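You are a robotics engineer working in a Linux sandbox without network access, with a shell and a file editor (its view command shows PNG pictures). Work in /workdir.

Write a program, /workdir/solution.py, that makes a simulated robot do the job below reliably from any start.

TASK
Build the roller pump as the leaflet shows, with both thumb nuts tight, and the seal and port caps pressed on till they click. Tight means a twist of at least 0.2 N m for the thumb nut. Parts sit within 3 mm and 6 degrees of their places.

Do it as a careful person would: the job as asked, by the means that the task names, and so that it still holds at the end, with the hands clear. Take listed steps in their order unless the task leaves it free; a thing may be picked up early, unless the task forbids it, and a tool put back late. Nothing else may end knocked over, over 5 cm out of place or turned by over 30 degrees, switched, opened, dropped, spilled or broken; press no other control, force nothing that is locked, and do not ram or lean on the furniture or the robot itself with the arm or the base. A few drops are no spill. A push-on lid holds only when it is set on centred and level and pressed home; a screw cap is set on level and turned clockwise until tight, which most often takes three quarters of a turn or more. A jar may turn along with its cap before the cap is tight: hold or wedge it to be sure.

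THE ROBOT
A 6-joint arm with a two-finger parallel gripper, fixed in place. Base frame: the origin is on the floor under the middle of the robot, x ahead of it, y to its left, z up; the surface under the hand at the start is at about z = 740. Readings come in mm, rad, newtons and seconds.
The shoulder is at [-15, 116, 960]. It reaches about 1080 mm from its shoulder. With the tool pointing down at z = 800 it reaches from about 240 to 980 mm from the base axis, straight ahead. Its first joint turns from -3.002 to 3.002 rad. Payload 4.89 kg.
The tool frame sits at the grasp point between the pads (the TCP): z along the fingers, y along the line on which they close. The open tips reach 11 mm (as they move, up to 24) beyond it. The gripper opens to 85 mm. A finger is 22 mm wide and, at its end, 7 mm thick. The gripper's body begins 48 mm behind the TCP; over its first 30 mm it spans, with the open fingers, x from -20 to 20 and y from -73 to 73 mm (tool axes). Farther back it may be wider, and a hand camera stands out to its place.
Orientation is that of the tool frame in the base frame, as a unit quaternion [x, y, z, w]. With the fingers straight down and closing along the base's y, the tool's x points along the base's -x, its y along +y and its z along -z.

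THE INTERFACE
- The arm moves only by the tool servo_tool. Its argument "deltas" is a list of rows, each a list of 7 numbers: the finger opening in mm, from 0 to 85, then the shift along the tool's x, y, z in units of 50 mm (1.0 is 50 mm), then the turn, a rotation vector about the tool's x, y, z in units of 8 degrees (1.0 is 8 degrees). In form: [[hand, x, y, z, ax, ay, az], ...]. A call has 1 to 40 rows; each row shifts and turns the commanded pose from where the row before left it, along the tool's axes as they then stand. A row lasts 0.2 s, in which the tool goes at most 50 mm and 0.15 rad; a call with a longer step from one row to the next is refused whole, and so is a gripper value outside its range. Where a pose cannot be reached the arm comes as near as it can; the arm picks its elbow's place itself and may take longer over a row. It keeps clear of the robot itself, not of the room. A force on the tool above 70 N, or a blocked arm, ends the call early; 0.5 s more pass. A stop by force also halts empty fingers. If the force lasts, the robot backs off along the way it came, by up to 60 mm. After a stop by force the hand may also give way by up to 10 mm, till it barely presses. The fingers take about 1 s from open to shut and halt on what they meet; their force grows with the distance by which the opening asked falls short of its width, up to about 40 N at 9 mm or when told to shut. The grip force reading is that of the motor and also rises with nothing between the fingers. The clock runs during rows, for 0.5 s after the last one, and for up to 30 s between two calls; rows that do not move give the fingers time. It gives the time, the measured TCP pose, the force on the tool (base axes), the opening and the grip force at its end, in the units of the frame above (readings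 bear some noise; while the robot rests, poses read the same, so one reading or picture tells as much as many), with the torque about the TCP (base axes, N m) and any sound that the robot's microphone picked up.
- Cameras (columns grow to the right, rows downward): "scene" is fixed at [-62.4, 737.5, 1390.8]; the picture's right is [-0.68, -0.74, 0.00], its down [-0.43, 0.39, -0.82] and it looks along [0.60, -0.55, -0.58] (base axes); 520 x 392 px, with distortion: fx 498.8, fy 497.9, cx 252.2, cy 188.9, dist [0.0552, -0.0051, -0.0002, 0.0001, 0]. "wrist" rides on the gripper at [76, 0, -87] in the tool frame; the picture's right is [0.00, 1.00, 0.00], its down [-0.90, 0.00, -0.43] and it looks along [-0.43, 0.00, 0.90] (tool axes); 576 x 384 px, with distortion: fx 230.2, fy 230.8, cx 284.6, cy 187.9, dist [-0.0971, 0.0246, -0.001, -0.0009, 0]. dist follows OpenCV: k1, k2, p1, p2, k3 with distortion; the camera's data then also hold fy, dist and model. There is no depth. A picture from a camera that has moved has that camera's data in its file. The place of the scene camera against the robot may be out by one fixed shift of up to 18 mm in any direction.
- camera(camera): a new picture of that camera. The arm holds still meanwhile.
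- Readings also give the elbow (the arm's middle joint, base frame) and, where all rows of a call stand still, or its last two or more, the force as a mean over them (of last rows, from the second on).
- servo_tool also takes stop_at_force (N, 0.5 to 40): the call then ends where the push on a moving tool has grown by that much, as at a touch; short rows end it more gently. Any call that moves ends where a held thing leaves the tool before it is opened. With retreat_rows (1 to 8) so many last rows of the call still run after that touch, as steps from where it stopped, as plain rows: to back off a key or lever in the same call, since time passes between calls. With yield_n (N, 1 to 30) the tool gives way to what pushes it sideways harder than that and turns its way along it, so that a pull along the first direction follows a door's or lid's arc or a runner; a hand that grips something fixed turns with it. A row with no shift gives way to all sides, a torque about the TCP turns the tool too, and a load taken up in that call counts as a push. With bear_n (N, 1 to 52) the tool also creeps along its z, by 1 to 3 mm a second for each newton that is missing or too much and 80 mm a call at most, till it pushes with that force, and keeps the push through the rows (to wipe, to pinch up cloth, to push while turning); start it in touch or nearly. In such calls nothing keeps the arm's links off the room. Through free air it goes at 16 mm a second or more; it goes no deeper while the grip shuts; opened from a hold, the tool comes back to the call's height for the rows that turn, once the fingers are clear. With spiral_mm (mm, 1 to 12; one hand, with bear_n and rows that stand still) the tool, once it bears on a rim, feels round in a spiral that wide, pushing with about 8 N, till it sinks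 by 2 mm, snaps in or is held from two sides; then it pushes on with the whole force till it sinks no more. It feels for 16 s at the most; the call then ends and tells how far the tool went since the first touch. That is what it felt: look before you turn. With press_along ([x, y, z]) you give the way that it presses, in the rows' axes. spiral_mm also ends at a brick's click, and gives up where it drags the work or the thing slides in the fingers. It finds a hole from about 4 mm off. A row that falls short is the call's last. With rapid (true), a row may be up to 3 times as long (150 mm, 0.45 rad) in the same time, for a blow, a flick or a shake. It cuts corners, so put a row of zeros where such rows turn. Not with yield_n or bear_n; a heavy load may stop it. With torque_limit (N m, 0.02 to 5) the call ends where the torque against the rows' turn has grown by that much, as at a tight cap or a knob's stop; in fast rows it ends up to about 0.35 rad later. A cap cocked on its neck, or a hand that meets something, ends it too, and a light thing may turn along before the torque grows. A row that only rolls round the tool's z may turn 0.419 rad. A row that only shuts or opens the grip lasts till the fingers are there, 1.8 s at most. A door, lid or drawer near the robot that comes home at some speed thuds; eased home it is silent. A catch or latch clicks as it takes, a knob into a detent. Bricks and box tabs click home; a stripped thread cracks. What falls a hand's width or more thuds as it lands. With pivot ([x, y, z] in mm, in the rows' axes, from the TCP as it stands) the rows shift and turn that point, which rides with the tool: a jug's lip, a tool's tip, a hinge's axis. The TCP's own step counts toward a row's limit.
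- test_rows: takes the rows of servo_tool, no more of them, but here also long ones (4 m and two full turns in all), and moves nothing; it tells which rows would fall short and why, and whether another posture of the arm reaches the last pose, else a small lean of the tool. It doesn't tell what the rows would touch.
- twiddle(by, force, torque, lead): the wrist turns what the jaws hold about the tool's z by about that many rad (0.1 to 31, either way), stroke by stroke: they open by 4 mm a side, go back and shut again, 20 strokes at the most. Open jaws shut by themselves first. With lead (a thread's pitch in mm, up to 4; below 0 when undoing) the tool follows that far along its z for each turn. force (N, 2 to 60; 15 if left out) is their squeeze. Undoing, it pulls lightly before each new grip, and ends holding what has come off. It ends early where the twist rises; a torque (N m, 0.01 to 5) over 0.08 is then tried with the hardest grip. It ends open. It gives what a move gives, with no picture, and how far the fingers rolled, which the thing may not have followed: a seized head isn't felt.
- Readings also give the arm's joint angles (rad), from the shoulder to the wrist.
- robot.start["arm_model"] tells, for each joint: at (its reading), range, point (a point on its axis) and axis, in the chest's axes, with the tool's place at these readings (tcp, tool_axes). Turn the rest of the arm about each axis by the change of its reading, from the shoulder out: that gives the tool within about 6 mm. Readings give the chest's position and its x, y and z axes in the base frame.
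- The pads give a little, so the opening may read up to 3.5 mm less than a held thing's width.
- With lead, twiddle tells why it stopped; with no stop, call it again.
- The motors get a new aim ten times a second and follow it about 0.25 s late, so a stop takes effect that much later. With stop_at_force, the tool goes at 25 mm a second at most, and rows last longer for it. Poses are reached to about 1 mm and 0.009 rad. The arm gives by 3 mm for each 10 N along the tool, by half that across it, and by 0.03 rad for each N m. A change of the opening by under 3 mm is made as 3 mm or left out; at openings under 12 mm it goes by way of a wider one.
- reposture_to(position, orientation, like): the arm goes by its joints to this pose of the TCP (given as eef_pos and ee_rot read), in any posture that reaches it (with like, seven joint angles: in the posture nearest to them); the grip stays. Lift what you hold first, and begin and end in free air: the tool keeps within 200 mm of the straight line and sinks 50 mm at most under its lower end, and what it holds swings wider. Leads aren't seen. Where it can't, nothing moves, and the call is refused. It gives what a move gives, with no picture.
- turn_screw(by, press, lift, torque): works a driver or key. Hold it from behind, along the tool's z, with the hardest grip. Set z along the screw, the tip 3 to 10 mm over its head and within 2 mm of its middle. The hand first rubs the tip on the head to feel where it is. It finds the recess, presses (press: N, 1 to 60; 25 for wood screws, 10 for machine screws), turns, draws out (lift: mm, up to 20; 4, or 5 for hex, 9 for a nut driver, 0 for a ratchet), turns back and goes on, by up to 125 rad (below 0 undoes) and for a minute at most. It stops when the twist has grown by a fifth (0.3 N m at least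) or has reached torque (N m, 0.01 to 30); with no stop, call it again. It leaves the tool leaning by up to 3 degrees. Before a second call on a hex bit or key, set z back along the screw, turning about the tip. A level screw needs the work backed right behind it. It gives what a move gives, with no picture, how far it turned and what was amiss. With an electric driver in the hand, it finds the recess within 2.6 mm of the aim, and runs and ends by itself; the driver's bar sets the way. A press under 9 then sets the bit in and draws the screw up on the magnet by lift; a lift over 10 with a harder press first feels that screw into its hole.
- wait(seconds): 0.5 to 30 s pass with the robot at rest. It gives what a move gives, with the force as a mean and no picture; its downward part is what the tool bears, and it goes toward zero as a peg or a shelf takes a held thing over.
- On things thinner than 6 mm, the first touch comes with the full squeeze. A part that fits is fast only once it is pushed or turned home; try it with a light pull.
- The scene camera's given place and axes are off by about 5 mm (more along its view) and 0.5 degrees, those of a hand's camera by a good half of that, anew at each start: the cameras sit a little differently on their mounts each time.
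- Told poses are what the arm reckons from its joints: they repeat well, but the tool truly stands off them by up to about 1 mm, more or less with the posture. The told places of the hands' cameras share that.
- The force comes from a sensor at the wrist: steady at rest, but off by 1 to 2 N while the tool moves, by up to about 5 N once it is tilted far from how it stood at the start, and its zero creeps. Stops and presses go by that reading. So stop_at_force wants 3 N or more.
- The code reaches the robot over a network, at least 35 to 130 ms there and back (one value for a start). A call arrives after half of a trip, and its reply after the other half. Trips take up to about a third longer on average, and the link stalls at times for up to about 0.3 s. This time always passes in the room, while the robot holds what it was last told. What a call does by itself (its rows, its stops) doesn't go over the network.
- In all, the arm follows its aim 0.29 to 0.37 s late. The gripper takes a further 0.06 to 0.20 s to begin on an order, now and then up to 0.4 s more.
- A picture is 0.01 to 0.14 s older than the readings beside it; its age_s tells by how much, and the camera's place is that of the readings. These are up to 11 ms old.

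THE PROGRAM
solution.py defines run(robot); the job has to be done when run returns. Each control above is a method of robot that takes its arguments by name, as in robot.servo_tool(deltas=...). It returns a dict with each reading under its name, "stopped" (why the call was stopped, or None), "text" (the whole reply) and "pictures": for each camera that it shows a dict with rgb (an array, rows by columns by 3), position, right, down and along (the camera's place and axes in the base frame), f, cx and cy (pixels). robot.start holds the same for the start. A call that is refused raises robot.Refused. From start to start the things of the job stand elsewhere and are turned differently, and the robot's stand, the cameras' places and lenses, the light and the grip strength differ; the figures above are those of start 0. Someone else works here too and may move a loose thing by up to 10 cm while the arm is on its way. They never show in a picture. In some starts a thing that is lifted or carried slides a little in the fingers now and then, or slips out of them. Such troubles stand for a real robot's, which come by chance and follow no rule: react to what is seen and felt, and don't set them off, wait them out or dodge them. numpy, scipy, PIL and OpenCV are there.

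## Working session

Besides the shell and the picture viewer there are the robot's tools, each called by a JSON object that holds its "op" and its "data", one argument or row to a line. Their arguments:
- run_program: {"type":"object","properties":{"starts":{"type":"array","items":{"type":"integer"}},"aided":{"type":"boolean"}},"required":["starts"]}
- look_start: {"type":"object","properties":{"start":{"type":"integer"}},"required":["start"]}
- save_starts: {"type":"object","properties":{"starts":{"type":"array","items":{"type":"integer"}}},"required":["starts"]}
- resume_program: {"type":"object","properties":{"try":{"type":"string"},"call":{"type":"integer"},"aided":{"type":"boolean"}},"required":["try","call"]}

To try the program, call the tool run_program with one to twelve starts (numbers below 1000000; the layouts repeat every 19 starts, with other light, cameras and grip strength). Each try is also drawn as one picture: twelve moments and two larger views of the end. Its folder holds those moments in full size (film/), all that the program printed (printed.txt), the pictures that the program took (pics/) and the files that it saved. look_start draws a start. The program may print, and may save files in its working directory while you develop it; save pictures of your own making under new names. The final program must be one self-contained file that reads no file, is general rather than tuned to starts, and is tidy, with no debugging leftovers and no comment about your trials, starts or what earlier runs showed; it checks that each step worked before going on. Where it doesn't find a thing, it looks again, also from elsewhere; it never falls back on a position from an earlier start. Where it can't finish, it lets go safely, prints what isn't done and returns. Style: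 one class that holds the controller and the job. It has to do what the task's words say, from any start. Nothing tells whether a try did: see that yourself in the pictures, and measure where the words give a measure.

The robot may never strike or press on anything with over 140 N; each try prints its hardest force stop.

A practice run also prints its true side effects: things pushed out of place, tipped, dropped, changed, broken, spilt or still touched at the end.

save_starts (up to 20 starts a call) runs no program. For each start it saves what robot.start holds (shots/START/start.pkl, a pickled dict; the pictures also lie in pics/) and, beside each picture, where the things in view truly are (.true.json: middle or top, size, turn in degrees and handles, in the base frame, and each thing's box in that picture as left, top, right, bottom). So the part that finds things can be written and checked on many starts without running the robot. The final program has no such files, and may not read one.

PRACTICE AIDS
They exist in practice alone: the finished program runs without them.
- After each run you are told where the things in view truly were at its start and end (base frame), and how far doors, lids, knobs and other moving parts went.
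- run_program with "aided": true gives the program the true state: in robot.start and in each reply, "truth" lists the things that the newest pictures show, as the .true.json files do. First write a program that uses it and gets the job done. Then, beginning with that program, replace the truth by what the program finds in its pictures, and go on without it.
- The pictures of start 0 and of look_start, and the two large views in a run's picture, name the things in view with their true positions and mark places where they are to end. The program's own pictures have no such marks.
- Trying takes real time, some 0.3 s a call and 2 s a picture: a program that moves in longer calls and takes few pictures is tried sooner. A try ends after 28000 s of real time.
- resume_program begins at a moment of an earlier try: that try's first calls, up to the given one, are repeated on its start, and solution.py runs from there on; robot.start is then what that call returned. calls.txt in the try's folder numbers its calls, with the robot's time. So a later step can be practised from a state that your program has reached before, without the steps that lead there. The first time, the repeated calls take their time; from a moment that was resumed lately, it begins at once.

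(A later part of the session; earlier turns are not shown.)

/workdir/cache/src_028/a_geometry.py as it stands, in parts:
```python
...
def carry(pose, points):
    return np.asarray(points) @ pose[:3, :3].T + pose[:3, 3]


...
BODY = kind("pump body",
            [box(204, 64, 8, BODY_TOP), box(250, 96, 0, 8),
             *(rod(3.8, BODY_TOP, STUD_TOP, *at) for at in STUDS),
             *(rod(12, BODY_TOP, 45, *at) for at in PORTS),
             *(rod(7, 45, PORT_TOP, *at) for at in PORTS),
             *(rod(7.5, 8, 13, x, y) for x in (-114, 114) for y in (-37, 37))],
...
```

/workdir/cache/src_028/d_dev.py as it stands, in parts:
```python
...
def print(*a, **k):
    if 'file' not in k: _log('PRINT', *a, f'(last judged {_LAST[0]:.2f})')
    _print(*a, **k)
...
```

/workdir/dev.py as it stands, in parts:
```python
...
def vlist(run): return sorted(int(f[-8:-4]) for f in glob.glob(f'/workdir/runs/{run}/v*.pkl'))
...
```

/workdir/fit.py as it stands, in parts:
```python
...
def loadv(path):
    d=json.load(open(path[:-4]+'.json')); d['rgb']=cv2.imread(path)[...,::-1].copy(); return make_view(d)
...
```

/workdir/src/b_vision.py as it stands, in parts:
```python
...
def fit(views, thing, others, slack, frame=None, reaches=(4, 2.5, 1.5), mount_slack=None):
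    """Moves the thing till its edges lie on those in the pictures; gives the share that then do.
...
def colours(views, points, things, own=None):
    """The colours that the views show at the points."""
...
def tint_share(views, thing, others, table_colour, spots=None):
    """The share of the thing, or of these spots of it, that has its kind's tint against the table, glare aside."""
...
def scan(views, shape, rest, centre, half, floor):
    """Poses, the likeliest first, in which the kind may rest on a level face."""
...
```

{"op": "run_program", "data": {
  "starts": [66,67,68,69,70,71,72,73],
  "aided": true
}}

```text
start 66: the program ran to its end; ended at 2657 s after 1060 calls; force stops 0; side effects: none; picture: runs/028_start66/film.png
truly, at the start (base frame, mm): bronze bushing middle [731.0, 403.0, 747.0], turned -29.0 degrees; pump dowel middle [591.0, 555.0, 773.0], turned -90.0 degrees; pump dowel middle [590.0, 379.0, 773.0], turned -90.0 degrees; pump rotor middle [804.0, 487.0, 782.0], turned -47.0 degrees; pump roller middle [491.0, 342.0, 752.0], turned -65.0 degrees; pump roller middle [555.0, 325.0, 752.0], turned -45.0 degrees; pump roller middle [749.0, 362.0, 752.0], turned 63.0 degrees; pump roller middle [610.0, 350.0, 752.0], turned 8.0 degrees; pump roller middle [480.0, 598.0, 752.0], turned -137.0 degrees; brass wear plate middle [500.0, -25.0, 756.0], turned -90.0 degrees; cam ring middle [555.0, 216.0, 752.0], turned -65.0 degrees; pump cover middle [535.0, -272.0, 748.0], turned -150.0 degrees; thick washer middle [500.0, -117.0, 756.0], turned -90.0 degrees; thick washer middle [500.0, -167.0, 756.0], turned -90.0 degrees; thumb nut middle [741.0, -110.0, 747.0], turned -180.0 degrees; port cap middle [661.0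, 33.0, 749.0], turned 44.0 degrees
truly, at the end (base frame, mm): pump dowel middle [641.0, 233.0, 789.0], turned -69.0 degrees; pump dowel middle [641.0, 167.0, 789.0], turned -130.0 degrees; pump rotor middle [660.0, 201.0, 808.0], turned -90.0 degrees; brass wear plate middle [660.0, 200.0, 780.0], turned -90.0 degrees; cam ring middle [660.0, 200.0, 794.0], turned -90.0 degrees; pump cover middle [660.0, 200.0, 814.0], turned -90.0 degrees; thick washer middle [660.0, 156.0, 820.0], turned -71.0 degrees; thumb nut middle [660.0, 156.0, 829.0], turned -156.0 degrees; port cap middle [660.0, 116.0, 795.0], turned -16.0 degrees; thumb nut middle [660.0, 244.0, 829.0], turned 112.0 degrees; port cap middle [660.0, 284.0, 795.0], turned -83.0 degrees; shaft seal middle [660.0, 200.0, 825.0], turned 46.0 degrees; parts board middle [592.0, 467.0, 750.0], turned -90.0 degrees; leaflet middle [897.0, 143.0, 873.0], turned -89.0 degrees
the dowel slipped; trying again
the bushing slipped; trying again
the cover slipped; trying again
the thumb nut slipped; trying again
the port cap slipped; trying again
the port cap slipped; trying again
The pump is built.

start 67: the program ran to its end; ended at 2700 s after 1056 calls; force stops 0; side effects: none; picture: runs/028_start67/film.png
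truly, at the start (base frame, mm): bronze bushing middle [425.0, 434.0, 747.0], turned 127.0 degrees; pump dowel middle [541.0, 532.0, 773.0], turned -77.0 degrees; pump dowel middle [580.0, 360.0, 773.0], turned -77.0 degrees; pump rotor middle [750.0, 356.0, 782.0], turned -37.0 degrees; pump roller middle [472.0, 549.0, 752.0], turned -99.0 degrees; pump roller middle [696.0, 603.0, 752.0], turned -84.0 degrees; pump roller middle [581.0, 264.0, 752.0], turned 39.0 degrees; pump roller middle [634.0, 607.0, 752.0], turned 91.0 degrees; pump roller middle [730.0, 446.0, 752.0], turned 161.0 degrees; brass wear plate middle [579.0, -37.0, 756.0], turned -95.0 degrees; cam ring middle [473.0, 62.0, 752.0], turned -99.0 degrees; pump cover middle [743.0, -12.0, 748.0], turned -103.0 degrees; thick washer middle [571.0, -129.0, 756.0], turned -95.0 degrees; thick washer middle [567.0, -179.0, 756.0], turned -95.0 degrees; thumb nut middle [760.0, 245.0, 747.0], turned -19.0 degrees; port cap middle [767.0, -135.0, 749.0], turned 57.0 degrees
truly, at the end (base frame, mm): pump dowel middle [641.0, 167.0, 789.0], turned -128.0 degrees; pump dowel middle [641.0, 233.0, 789.0], turned -57.0 degrees; pump rotor middle [660.0, 200.0, 808.0], turned -17.0 degrees; brass wear plate middle [661.0, 200.0, 780.0], turned -90.0 degrees; cam ring middle [660.0, 200.0, 794.0], turned -90.0 degrees; pump cover middle [660.0, 200.0, 814.0], turned -90.0 degrees; thick washer middle [660.0, 157.0, 820.0], turned -55.0 degrees; thumb nut middle [660.0, 244.0, 829.0], turned 45.0 degrees; port cap middle [660.0, 284.0, 795.0], turned 130.0 degrees; thumb nut middle [660.0, 156.0, 829.0], turned 53.0 degrees; port cap middle [660.0, 116.0, 795.0], turned 108.0 degrees; shaft seal middle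 [660.0, 200.0, 825.0], turned 42.0 degrees; parts board middle [562.0, 446.0, 750.0], turned -77.0 degrees; leaflet middle [960.0, 158.0, 873.0], turned -101.0 degrees; plate rest middle [579.0, -87.0, 747.0], turned -97.0 degrees
the roller isn't where it was; trying again
the cover slipped; trying again
the thumb nut slipped; trying again
the port cap slipped; trying again
The pump is built.

start 68: the program ran to its end; ended at 2143 s after 828 calls; force stops 0; side effects: none; picture: runs/028_start68/film.png
truly, at the start (base frame, mm): bronze bushing middle [551.0, 332.0, 747.0], turned 92.0 degrees; pump dowel middle [650.0, 513.0, 773.0], turned -90.0 degrees; pump dowel middle [650.0, 337.0, 773.0], turned -90.0 degrees; pump rotor middle [811.0, 471.0, 782.0], turned 85.0 degrees; pump roller middle [535.0, 294.0, 752.0], turned 157.0 degrees; pump roller middle [539.0, 544.0, 752.0], turned -177.0 degrees; pump roller middle [788.0, 338.0, 752.0], turned -166.0 degrees; pump roller middle [758.0, 347.0, 752.0], turned 113.0 degrees; pump roller middle [470.0, 322.0, 752.0], turned -178.0 degrees; brass wear plate middle [533.0, -48.0, 756.0], turned -85.0 degrees; cam ring middle [745.0, -98.0, 752.0], turned -103.0 degrees; pump cover middle [818.0, 242.0, 748.0], turned -73.0 degrees; thick washer middle [541.0, -140.0, 756.0], turned -85.0 degrees; thick washer middle [546.0, -189.0, 756.0], turned -85.0 degrees; thumb nut middle [614.0, 14.0, 747.0], turned 83.0 degrees; port cap middle [597.0, -275.0, 749.0], turned 148.0 degrees
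truly, at the end (base frame, mm): pump dowel middle [691.0, 183.0, 789.0], turned -90.0 degrees; pump dowel middle [691.0, 117.0, 789.0], turned -129.0 degrees; pump rotor middle [710.0, 150.0, 808.0], turned 125.0 degrees; brass wear plate middle [710.0, 150.0, 780.0], turned -90.0 degrees; cam ring middle [710.0, 150.0, 794.0], turned -90.0 degrees; pump cover middle [710.0, 150.0, 814.0], turned -90.0 degrees; thick washer middle [710.0, 195.0, 820.0], turned 139.0 degrees; thick washer middle [711.0, 106.0, 820.0], turned -61.0 degrees; thumb nut middle [710.0, 106.0, 829.0], turned 91.0 degrees; port cap middle [710.0, 66.0, 795.0], turned 118.0 degrees; thumb nut middle [710.0, 194.0, 829.0], turned -51.0 degrees; port cap middle [710.0, 234.0, 795.0], turned -65.0 degrees; shaft seal middle [710.0, 150.0, 825.0], turned 82.0 degrees; parts board middle [652.0, 425.0, 750.0], turned -90.0 degrees; leaflet middle [1023.0, 129.0, 873.0], turned -97.0 degrees; plate rest middle [538.0, -96.0, 747.0], turned -85.0 degrees
the rotor slipped; trying again
the washer slipped; trying again
The pump is built.

start 69: the program ran to its end; ended at 3268 s after 1331 calls; force stops 1, the hardest at 70 N; side effects: none; picture: runs/028_start69/film.png
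truly, at the start (base frame, mm): bronze bushing middle [520.0, 284.0, 747.0], turned -152.0 degrees; pump dowel middle [762.0, 591.0, 773.0], turned -87.0 degrees; pump dowel middle [770.0, 415.0, 773.0], turned -87.0 degrees; pump rotor middle [708.0, 665.0, 782.0], turned -9.0 degrees; pump roller middle [852.0, 427.0, 752.0], turned -140.0 degrees; pump roller middle [589.0, 368.0, 752.0], turned 125.0 degrees; pump roller middle [718.0, 242.0, 760.0], turned -110.0 degrees; pump roller middle [873.0, 216.0, 752.0], turned -9.0 degrees; pump roller middle [824.0, 261.0, 752.0], turned 135.0 degrees; brass wear plate middle [609.0, 13.0, 756.0], turned -97.0 degrees; cam ring middle [728.0, -256.0, 752.0], turned 37.0 degrees; pump cover middle [876.0, -33.0, 748.0], turned 1.0 degrees; thick washer middle [597.0, -78.0, 756.0], turned -97.0 degrees; thick washer middle [591.0, -128.0, 756.0], turned -97.0 degrees; thumb nut middle [629.0, 283.0, 747.0], turned -84.0 degrees; port cap middle [732.0, -113.0, 749.0], turned -41.0 degrees
truly, at the end (base frame, mm): pump dowel middle [741.0, 283.0, 789.0], turned -98.0 degrees; pump dowel middle [741.0, 217.0, 789.0], turned -148.0 degrees; pump rotor middle [761.0, 249.0, 808.0], turned 126.0 degrees; brass wear plate middle [760.0, 250.0, 780.0], turned 90.0 degrees; cam ring middle [760.0, 250.0, 794.0], turned -90.0 degrees; pump cover middle [760.0, 250.0, 814.0], turned -90.0 degrees; thick washer middle [760.0, 206.0, 820.0], turned -77.0 degrees; thumb nut middle [760.0, 206.0, 829.0], turned -98.0 degrees; port cap middle [760.0, 334.0, 795.0], turned 52.0 degrees; thumb nut middle [760.0, 294.0, 829.0], turned -141.0 degrees; port cap middle [760.0, 166.0, 795.0], turned -150.0 degrees; shaft seal middle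 [760.0, 250.0, 825.0], turned 72.0 degrees; parts board middle [768.0, 503.0, 750.0], turned -87.0 degrees; leaflet middle [1026.0, 341.0, 873.0], turned -86.0 degrees
the wear plate slipped; trying again
the rotor slipped; trying again
the roller slipped; trying again
the arm didn't get there: stopped in row 6: the held thing left the tool; the commanded pose is now the measured one; trying again
the cover slipped; trying again
the cover slipped; trying again
the cover slipped; trying again
the thumb nut slipped; trying again
The pump is built.

start 70: the program ran to its end; ended at 1400 s after 633 calls; force stops 0; side effects: rp rotor on the floor; picture: runs/028_start70/film.png
truly, at the start (base frame, mm): bronze bushing middle [734.0, 544.0, 747.0], turned 66.0 degrees; pump dowel middle [800.0, 463.0, 773.0], turned -90.0 degrees; pump dowel middle [800.0, 287.0, 773.0], turned -90.0 degrees; pump rotor middle [665.0, 469.0, 782.0], turned 110.0 degrees; pump roller middle [755.0, 167.0, 752.0], turned -81.0 degrees; pump roller middle [902.0, 494.0, 752.0], turned -121.0 degrees; pump roller middle [923.0, 208.0, 752.0], turned 134.0 degrees; pump roller middle [740.0, 31.0, 752.0], turned 47.0 degrees; pump roller middle [694.0, 402.0, 752.0], turned 134.0 degrees; brass wear plate middle [684.0, -97.0, 756.0], turned -69.0 degrees; cam ring middle [720.0, 106.0, 752.0], turned -12.0 degrees; pump cover middle [1080.0, -123.0, 748.0], turned 93.0 degrees; thick washer middle [717.0, -183.0, 756.0], turned -69.0 degrees; thick washer middle [734.0, -230.0, 756.0], turned -69.0 degrees; thumb nut middle [848.0, -348.0, 747.0], turned 21.0 degrees; port cap middle [845.0, -140.0, 749.0], turned -77.0 degrees
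truly, at the end (base frame, mm): pump dowel middle [841.0, 133.0, 789.0], turned -80.0 degrees; pump dowel middle [841.0, 67.0, 789.0], turned -129.0 degrees; pump roller middle [755.0, 167.0, 752.0], turned -81.0 degrees; pump roller middle [902.0, 494.0, 752.0], turned -121.0 degrees; pump roller middle [923.0, 208.0, 752.0], turned 134.0 degrees; pump roller middle [744.0, 35.0, 752.0], turned 52.0 degrees; pump roller middle [650.0, 463.0, 746.0], turned -144.0 degrees; brass wear plate middle [860.0, 100.0, 780.0], turned -90.0 degrees; cam ring middle [860.0, 99.0, 794.0], turned -90.0 degrees; pump cover middle [1080.0, -123.0, 748.0], turned 93.0 degrees; thick washer middle [717.0, -183.0, 756.0], turned -69.0 degrees; thick washer middle [734.0, -230.0, 756.0], turned -69.0 degrees; thumb nut middle [848.0, -348.0, 747.0], turned 21.0 degrees; port cap middle [845.0, -140.0, 749.0], turned -77.0 degrees; thumb nut middle [918.0, -155.0, 747.0], turned -63.0 degrees; port cap middle [1022.0, -270.0, 749.0], turned 173.0 degrees
the bushing slipped; trying again
the wear plate slipped; trying again
the rotor slipped; trying again
the rotor isn't where it was; trying again
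Stopped: the rotor is nowhere to be seen. Not put in: rotor, roller, roller, roller, roller, roller, cover, washer, washer, thumb nut, thumb nut, seal, port cap, port cap.

start 71: the program ran to its end; ended at 402 s after 242 calls; force stops 0; side effects: none; picture: runs/028_start71/film.png
truly, at the start (base frame, mm): bronze bushing middle [610.0, 549.0, 747.0], turned 58.0 degrees; pump dowel middle [724.0, 580.0, 773.0], turned -89.0 degrees; pump dowel middle [727.0, 404.0, 773.0], turned -89.0 degrees; pump rotor middle [587.0, 303.0, 782.0], turned 171.0 degrees; pump roller middle [524.0, 309.0, 752.0], turned -114.0 degrees; pump roller middle [552.0, 373.0, 752.0], turned 113.0 degrees; pump roller middle [808.0, 501.0, 752.0], turned -37.0 degrees; pump roller middle [805.0, 283.0, 760.0], turned -66.0 degrees; pump roller middle [843.0, 520.0, 752.0], turned -130.0 degrees; brass wear plate middle [591.0, -24.0, 756.0], turned -75.0 degrees; cam ring middle [884.0, -188.0, 752.0], turned -87.0 degrees; pump cover middle [599.0, 183.0, 748.0], turned 79.0 degrees; thick washer middle [615.0, -113.0, 756.0], turned -75.0 degrees; thick washer middle [628.0, -161.0, 756.0], turned -75.0 degrees; thumb nut middle [781.0, -55.0, 747.0], turned 17.0 degrees; port cap middle [707.0, -309.0, 749.0], turned 7.0 degrees
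truly, at the end (base frame, mm): bronze bushing middle [610.0, 549.0, 747.0], turned 58.0 degrees; pump dowel middle [724.0, 580.0, 773.0], turned -89.0 degrees; pump dowel middle [727.0, 404.0, 773.0], turned -89.0 degrees; pump rotor middle [587.0, 303.0, 782.0], turned 171.0 degrees; pump roller middle [524.0, 309.0, 752.0], turned -114.0 degrees; pump roller middle [552.0, 373.0, 752.0], turned 113.0 degrees; pump roller middle [808.0, 501.0, 752.0], turned -37.0 degrees; pump roller middle [805.0, 283.0, 760.0], turned -66.0 degrees; pump roller middle [843.0, 520.0, 752.0], turned -130.0 degrees; brass wear plate middle [591.0, -24.0, 756.0], turned -75.0 degrees; cam ring middle [884.0, -188.0, 752.0], turned -87.0 degrees; pump cover middle [599.0, 183.0, 748.0], turned 79.0 degrees; thick washer middle [615.0, -113.0, 756.0], turned -75.0 degrees; thick washer middle [628.0, -161.0, 756.0], turned -75.0 degrees; thumb nut middle [781.0, -55.0, 747.0], turned 17.0 degrees; port cap middle [707.0, -309.0, 749.0], turned 7.0 degrees
the pump body is nowhere to be seen; trying again
the pump body is nowhere to be seen; trying again
the pump body is nowhere to be seen; trying again
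the pump body is nowhere to be seen; trying again
the pump body is nowhere to be seen; trying again
the pump body is nowhere to be seen; trying again
the pump body is nowhere to be seen; trying again
the pump body is nowhere to be seen; trying again
Stopped: too many attempts failed. Not put in: dowel, dowel, bushing, wear plate, cam ring, rotor, roller, roller, roller, roller, roller, cover, washer, washer, thumb nut, thumb nut, seal, port cap, port cap.

start 72: the program ran to its end; ended at 2219 s after 1018 calls; force stops 0; side effects: rp roller0 on the floor; picture: runs/028_start72/film.png
truly, at the start (base frame, mm): bronze bushing middle [869.0, 124.0, 747.0], turned -88.0 degrees; pump dowel middle [737.0, 401.0, 773.0], turned -72.0 degrees; pump dowel middle [790.0, 233.0, 773.0], turned -72.0 degrees; pump rotor middle [575.0, 315.0, 782.0], turned -122.0 degrees; pump roller middle [722.0, 52.0, 760.0], turned -27.0 degrees; pump roller middle [858.0, 158.0, 752.0], turned -48.0 degrees; pump roller middle [616.0, 404.0, 752.0], turned 132.0 degrees; pump roller middle [832.0, 91.0, 746.0], turned -88.0 degrees; pump roller middle [876.0, 245.0, 752.0], turned -102.0 degrees; brass wear plate middle [587.0, -247.0, 756.0], turned -86.0 degrees; cam ring middle [738.0, -205.0, 752.0], turned 87.0 degrees; pump cover middle [610.0, -64.0, 748.0], turned 51.0 degrees; thick washer middle [593.0, -339.0, 756.0], turned -86.0 degrees; thick washer middle [596.0, -389.0, 756.0], turned -86.0 degrees; thumb nut middle [867.0, -319.0, 747.0], turned 102.0 degrees; port cap middle [635.0, -472.0, 749.0], turned 165.0 degrees
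truly, at the end (base frame, mm): pump dowel middle [741.0, 33.0, 789.0], turned -62.0 degrees; pump dowel middle [741.0, -33.0, 789.0], turned -123.0 degrees; pump rotor middle [760.0, 0.0, 808.0], turned 127.0 degrees; pump roller middle [774.0, -4.0, 794.0], turned -71.0 degrees; pump roller middle [760.0, -15.0, 794.0], turned 35.0 degrees; pump roller middle [768.0, 13.0, 794.0], turned -66.0 degrees; pump roller middle [746.0, -4.0, 794.0], turned 34.0 degrees; brass wear plate middle [760.0, 0.0, 780.0], turned -90.0 degrees; cam ring middle [760.0, 0.0, 794.0], turned -90.0 degrees; pump cover middle [610.0, -64.0, 748.0], turned 51.0 degrees; thick washer middle [593.0, -339.0, 756.0], turned -86.0 degrees; thick washer middle [596.0, -389.0, 756.0], turned -86.0 degrees; thumb nut middle [867.0, -319.0, 747.0], turned 102.0 degrees; port cap middle [635.0, -472.0, 749.0], turned 165.0 degrees; thumb nut middle [689.0, -480.0, 747.0], turned -88.0 degrees; port cap middle [783.0, -288.0, 749.0], turned 96.0 degrees
the bushing slipped; trying again
the cam ring isn't where it was; trying again
the rotor slipped; trying again
the roller slipped; trying again
the roller slipped; trying again
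the fingers missed the roller; trying again
Stopped: the roller is nowhere to be seen. Not put in: roller, cover, washer, washer, thumb nut, thumb nut, seal, port cap, port cap.

start 73: the program ran to its end; ended at 1854 s after 706 calls; force stops 0; side effects: none; picture: runs/028_start73/film.png
truly, at the start (base frame, mm): bronze bushing middle [489.0, 248.0, 759.0], turned -118.0 degrees; pump dowel middle [650.0, 563.0, 773.0], turned -90.0 degrees; pump dowel middle [650.0, 387.0, 773.0], turned -90.0 degrees; pump rotor middle [522.0, 374.0, 782.0], turned 158.0 degrees; pump roller middle [761.0, 407.0, 752.0], turned -126.0 degrees; pump roller middle [623.0, 609.0, 752.0], turned -160.0 degrees; pump roller middle [823.0, 242.0, 752.0], turned 32.0 degrees; pump roller middle [514.0, 607.0, 752.0], turned 75.0 degrees; pump roller middle [494.0, 135.0, 752.0], turned -149.0 degrees; brass wear plate middle [678.0, -53.0, 756.0], turned -116.0 degrees; cam ring middle [617.0, 142.0, 752.0], turned -97.0 degrees; pump cover middle [514.0, 231.0, 748.0], turned -67.0 degrees; thick washer middle [638.0, -136.0, 756.0], turned -116.0 degrees; thick washer middle [616.0, -181.0, 756.0], turned -116.0 degrees; thumb nut middle [718.0, -281.0, 747.0], turned -168.0 degrees; port cap middle [501.0, 77.0, 749.0], turned -91.0 degrees
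truly, at the end (base frame, mm): pump dowel middle [691.0, 167.0, 789.0], turned -160.0 degrees; pump dowel middle [691.0, 233.0, 789.0], turned -80.0 degrees; pump rotor middle [710.0, 200.0, 808.0], turned 126.0 degrees; brass wear plate middle [710.0, 200.0, 780.0], turned -90.0 degrees; cam ring middle [710.0, 200.0, 794.0], turned -90.0 degrees; pump cover middle [710.0, 200.0, 814.0], turned -90.0 degrees; thick washer middle [710.0, 156.0, 820.0], turned -90.0 degrees; thick washer middle [710.0, 244.0, 820.0], turned -17.0 degrees; thumb nut middle [710.0, 244.0, 829.0], turned -136.0 degrees; port cap middle [710.0, 116.0, 795.0], turned -150.0 degrees; thumb nut middle [710.0, 156.0, 829.0], turned -77.0 degrees; port cap middle [710.0, 284.0, 795.0], turned 140.0 degrees; shaft seal middle [710.0, 200.0, 825.0], turned -41.0 degrees; parts board middle [652.0, 475.0, 750.0], turned -90.0 degrees; leaflet middle [1015.0, 185.0, 873.0], turned -108.0 degrees; plate rest middle [656.0, -98.0, 747.0], turned -116.0 degrees
the washer slipped; trying again
the port cap slipped; trying again
the port cap slipped; trying again
The pump is built.
```

```bash
cd /workdir; cat > t27.py <<'E'
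# body/fixture detection in the first high views of all dev runs
from ep import *
runs=sorted(d for d in os.listdir('runs') if d>'022' and len(vlist(d))>6)
for run in runs[int(sys.argv[1])::2]:
    V=[loadv(run,n) for n in vlist(run)[:6]]; tc=np.median(np.vstack([v.image[150:210,150:420] for v in V]),(0,1)); o=[]
    for K in (BODY,):
        T=[Record(kind=K,pose=p) for p in scan(V,K,'upright',np.array([740.,100]),np.array([400,720]),740)[:6]]
        for t in T: t.share=fit(V,t,[],[5,5,0,0,0,.05],reaches=(6,4,2.5,2)); t.tint=tint_share(V,t,[],tc)
        T.sort(key=lambda t:-t.share); t=T[0]; r,g,b=np.log((colours(V,carry(t.pose,K.spots),[t],t)+4)/(tc+4)).T
        o.append(f"{[(round(float(t.share),2),round(float(t.tint),2)) for t in T[:2]]} {np.median([r-g,g-b,g],1)}")
    print(run[-2:],tc.astype(int),*o,flush=True)
E
export OMP_NUM_THREADS=1; python3 t27.py 0 > /tmp/a1.txt 2>&1 &  python3 t27.py 1 > /tmp/a2.txt 2>&1; wait; cat /tmp/a1.txt /tmp/a2.txt | tr -d '[](),' | sed 's/  */ /g;s/0\././g'
```

```text
t0 119 140 134 .84 .84 .23 .0 -.13 -.24 -.27
13 105 111 102 .48 .81 .21 .02 -.17 -.27 -.3 
t6 104 108 98 .59 .76 .23 .04 -.11 -.24 -.21
t2 153 155 130 .85 .83 .24 .04 -.13 -.25 -.3 
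23 111 120 107 .79 .82 .25 .06 -.12 -.24 -.37
27 118 125 113 .74 .85 .28 .04 -.14 -.28 -.34
29 91 95 86 .37 .76 .29 .04 -.12 -.25 -.22
33 109 110 97 .62 .84 .24 .04 -.16 -.29 -.34
35 104 111 99 .63 .77 .25 .03 -.13 -.28 -.28
38 113 120 109 .46 .84 .21 .0 -.12 -.24 -.26
40 109 116 105 .41 .77 .22 .03 -.15 -.27 -.25
43 111 115 106 .83 .84 .23 .45 -.13 -.26 -.26
45 110 120 109 .68 .81 .3 .06 -.13 -.26 -.29
47 95 113 110 .7 .8 .24 .0 -.13 -.25 -.27
51 86 93 85 .33 .76 .25 .02 -.18 -.27 -.26
53 142 135 112 .74 .79 .31 .08 -.14 -.27 -.32
55 115 121 114 .36 .79 .24 .04 -.12 -.24 -.22
67 101 107 95 .42 .78 .25 .0 -.13 -.24 -.23
69 106 114 100 .62 .9 .28 .04 -.16 -.29 -.38
71 111 122 109 .29 .74 .26 .04 -.16 -.29 -.28
73 105 110 98 .8 .85 .25 .46 -.14 -.27 -.31
12 104 109 99 .87 .89 .29 .04 -.16 -.29 -.32
t2 153 155 131 .86 .82 .3 .51 -.13 -.24 -.29
t7 106 112 98 .68 .79 .28 .06 -.13 -.26 -.28
22 117 126 111 .67 .85 .29 .04 -.15 -.28 -.43
24 91 105 97 .59 .85 .24 .0 -.16 -.28 -.32
28 108 111 94 .82 .79 .24 .0 -.11 -.24 -.26
30 135 143 136 .65 .81 .25 .03 -.12 -.26 -.27
34 113 122 110 .81 .81 .32 .07 -.15 -.27 -.33
37 135 137 123 .83 .88 .28 .48 -.17 -.29 -.32
39 118 119 103 .83 .8 .28 .0 -.11 -.24 -.29
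42 102 105 90 .77 .82 .24 .02 -.12 -.24 -.26
44 99 109 104 .74 .8 .26 .05 -.12 -.24 -.26
46 92 102 96 .67 .82 .28 .04 -.14 -.28 -.24
49 114 116 104 .71 .81 .27 .06 -.14 -.27 -.27
52 121 129 114 .42 .83 .25 .08 -.18 -.29 -.34
54 99 103 86 .82 .83 .26 .02 -.14 -.28 -.29
66 106 108 96 .73 .76 .22 .0 -.11 -.24 -.27
68 133 136 122 .69 .81 .24 .03 -.13 -.27 -.28
70 92 97 88 .4 .85 .21 .0 -.2 -.29 -.32
72 103 114 111 .84 .85 .33 .06 -.16 -.28 -.34
```

```bash
cd /workdir && ls && wc -l src/*.py
```

```text
band.py
build.py
cache
cal0.npy
cam.py
data.py
dev.py
e1.py
e2.py
e3.py
ed.py
ep.py
fit.py
lg.sh
lib.py
lookp.py
m1.py
m2.py
m3.py
m4.py
m5.py
p1.py
p2.py
pb.py
pics
plan.py
runs
s1.py
s2.py
s3.py
sh.py
shots
show_truth.py
solution.py
src
start0
t1.py
t10.py
t11.py
t12.py
t13.py
t14.py
t15.py
t16.py
t17.py
t18.py
t19.py
t2.py
t20.py
t21.py
t22.py
t23.py
t24.py
t25.py
t26.py
t27.py
t3.py
t4.py
t5.py
t6.py
t7.py
t8.py
t9.py
truth.pkl
v
x.py
  359 src/a_geometry.py
  444 src/b_vision.py
  915 src/c_robot.py
  124 src/d_dev.py
 1842 total
```

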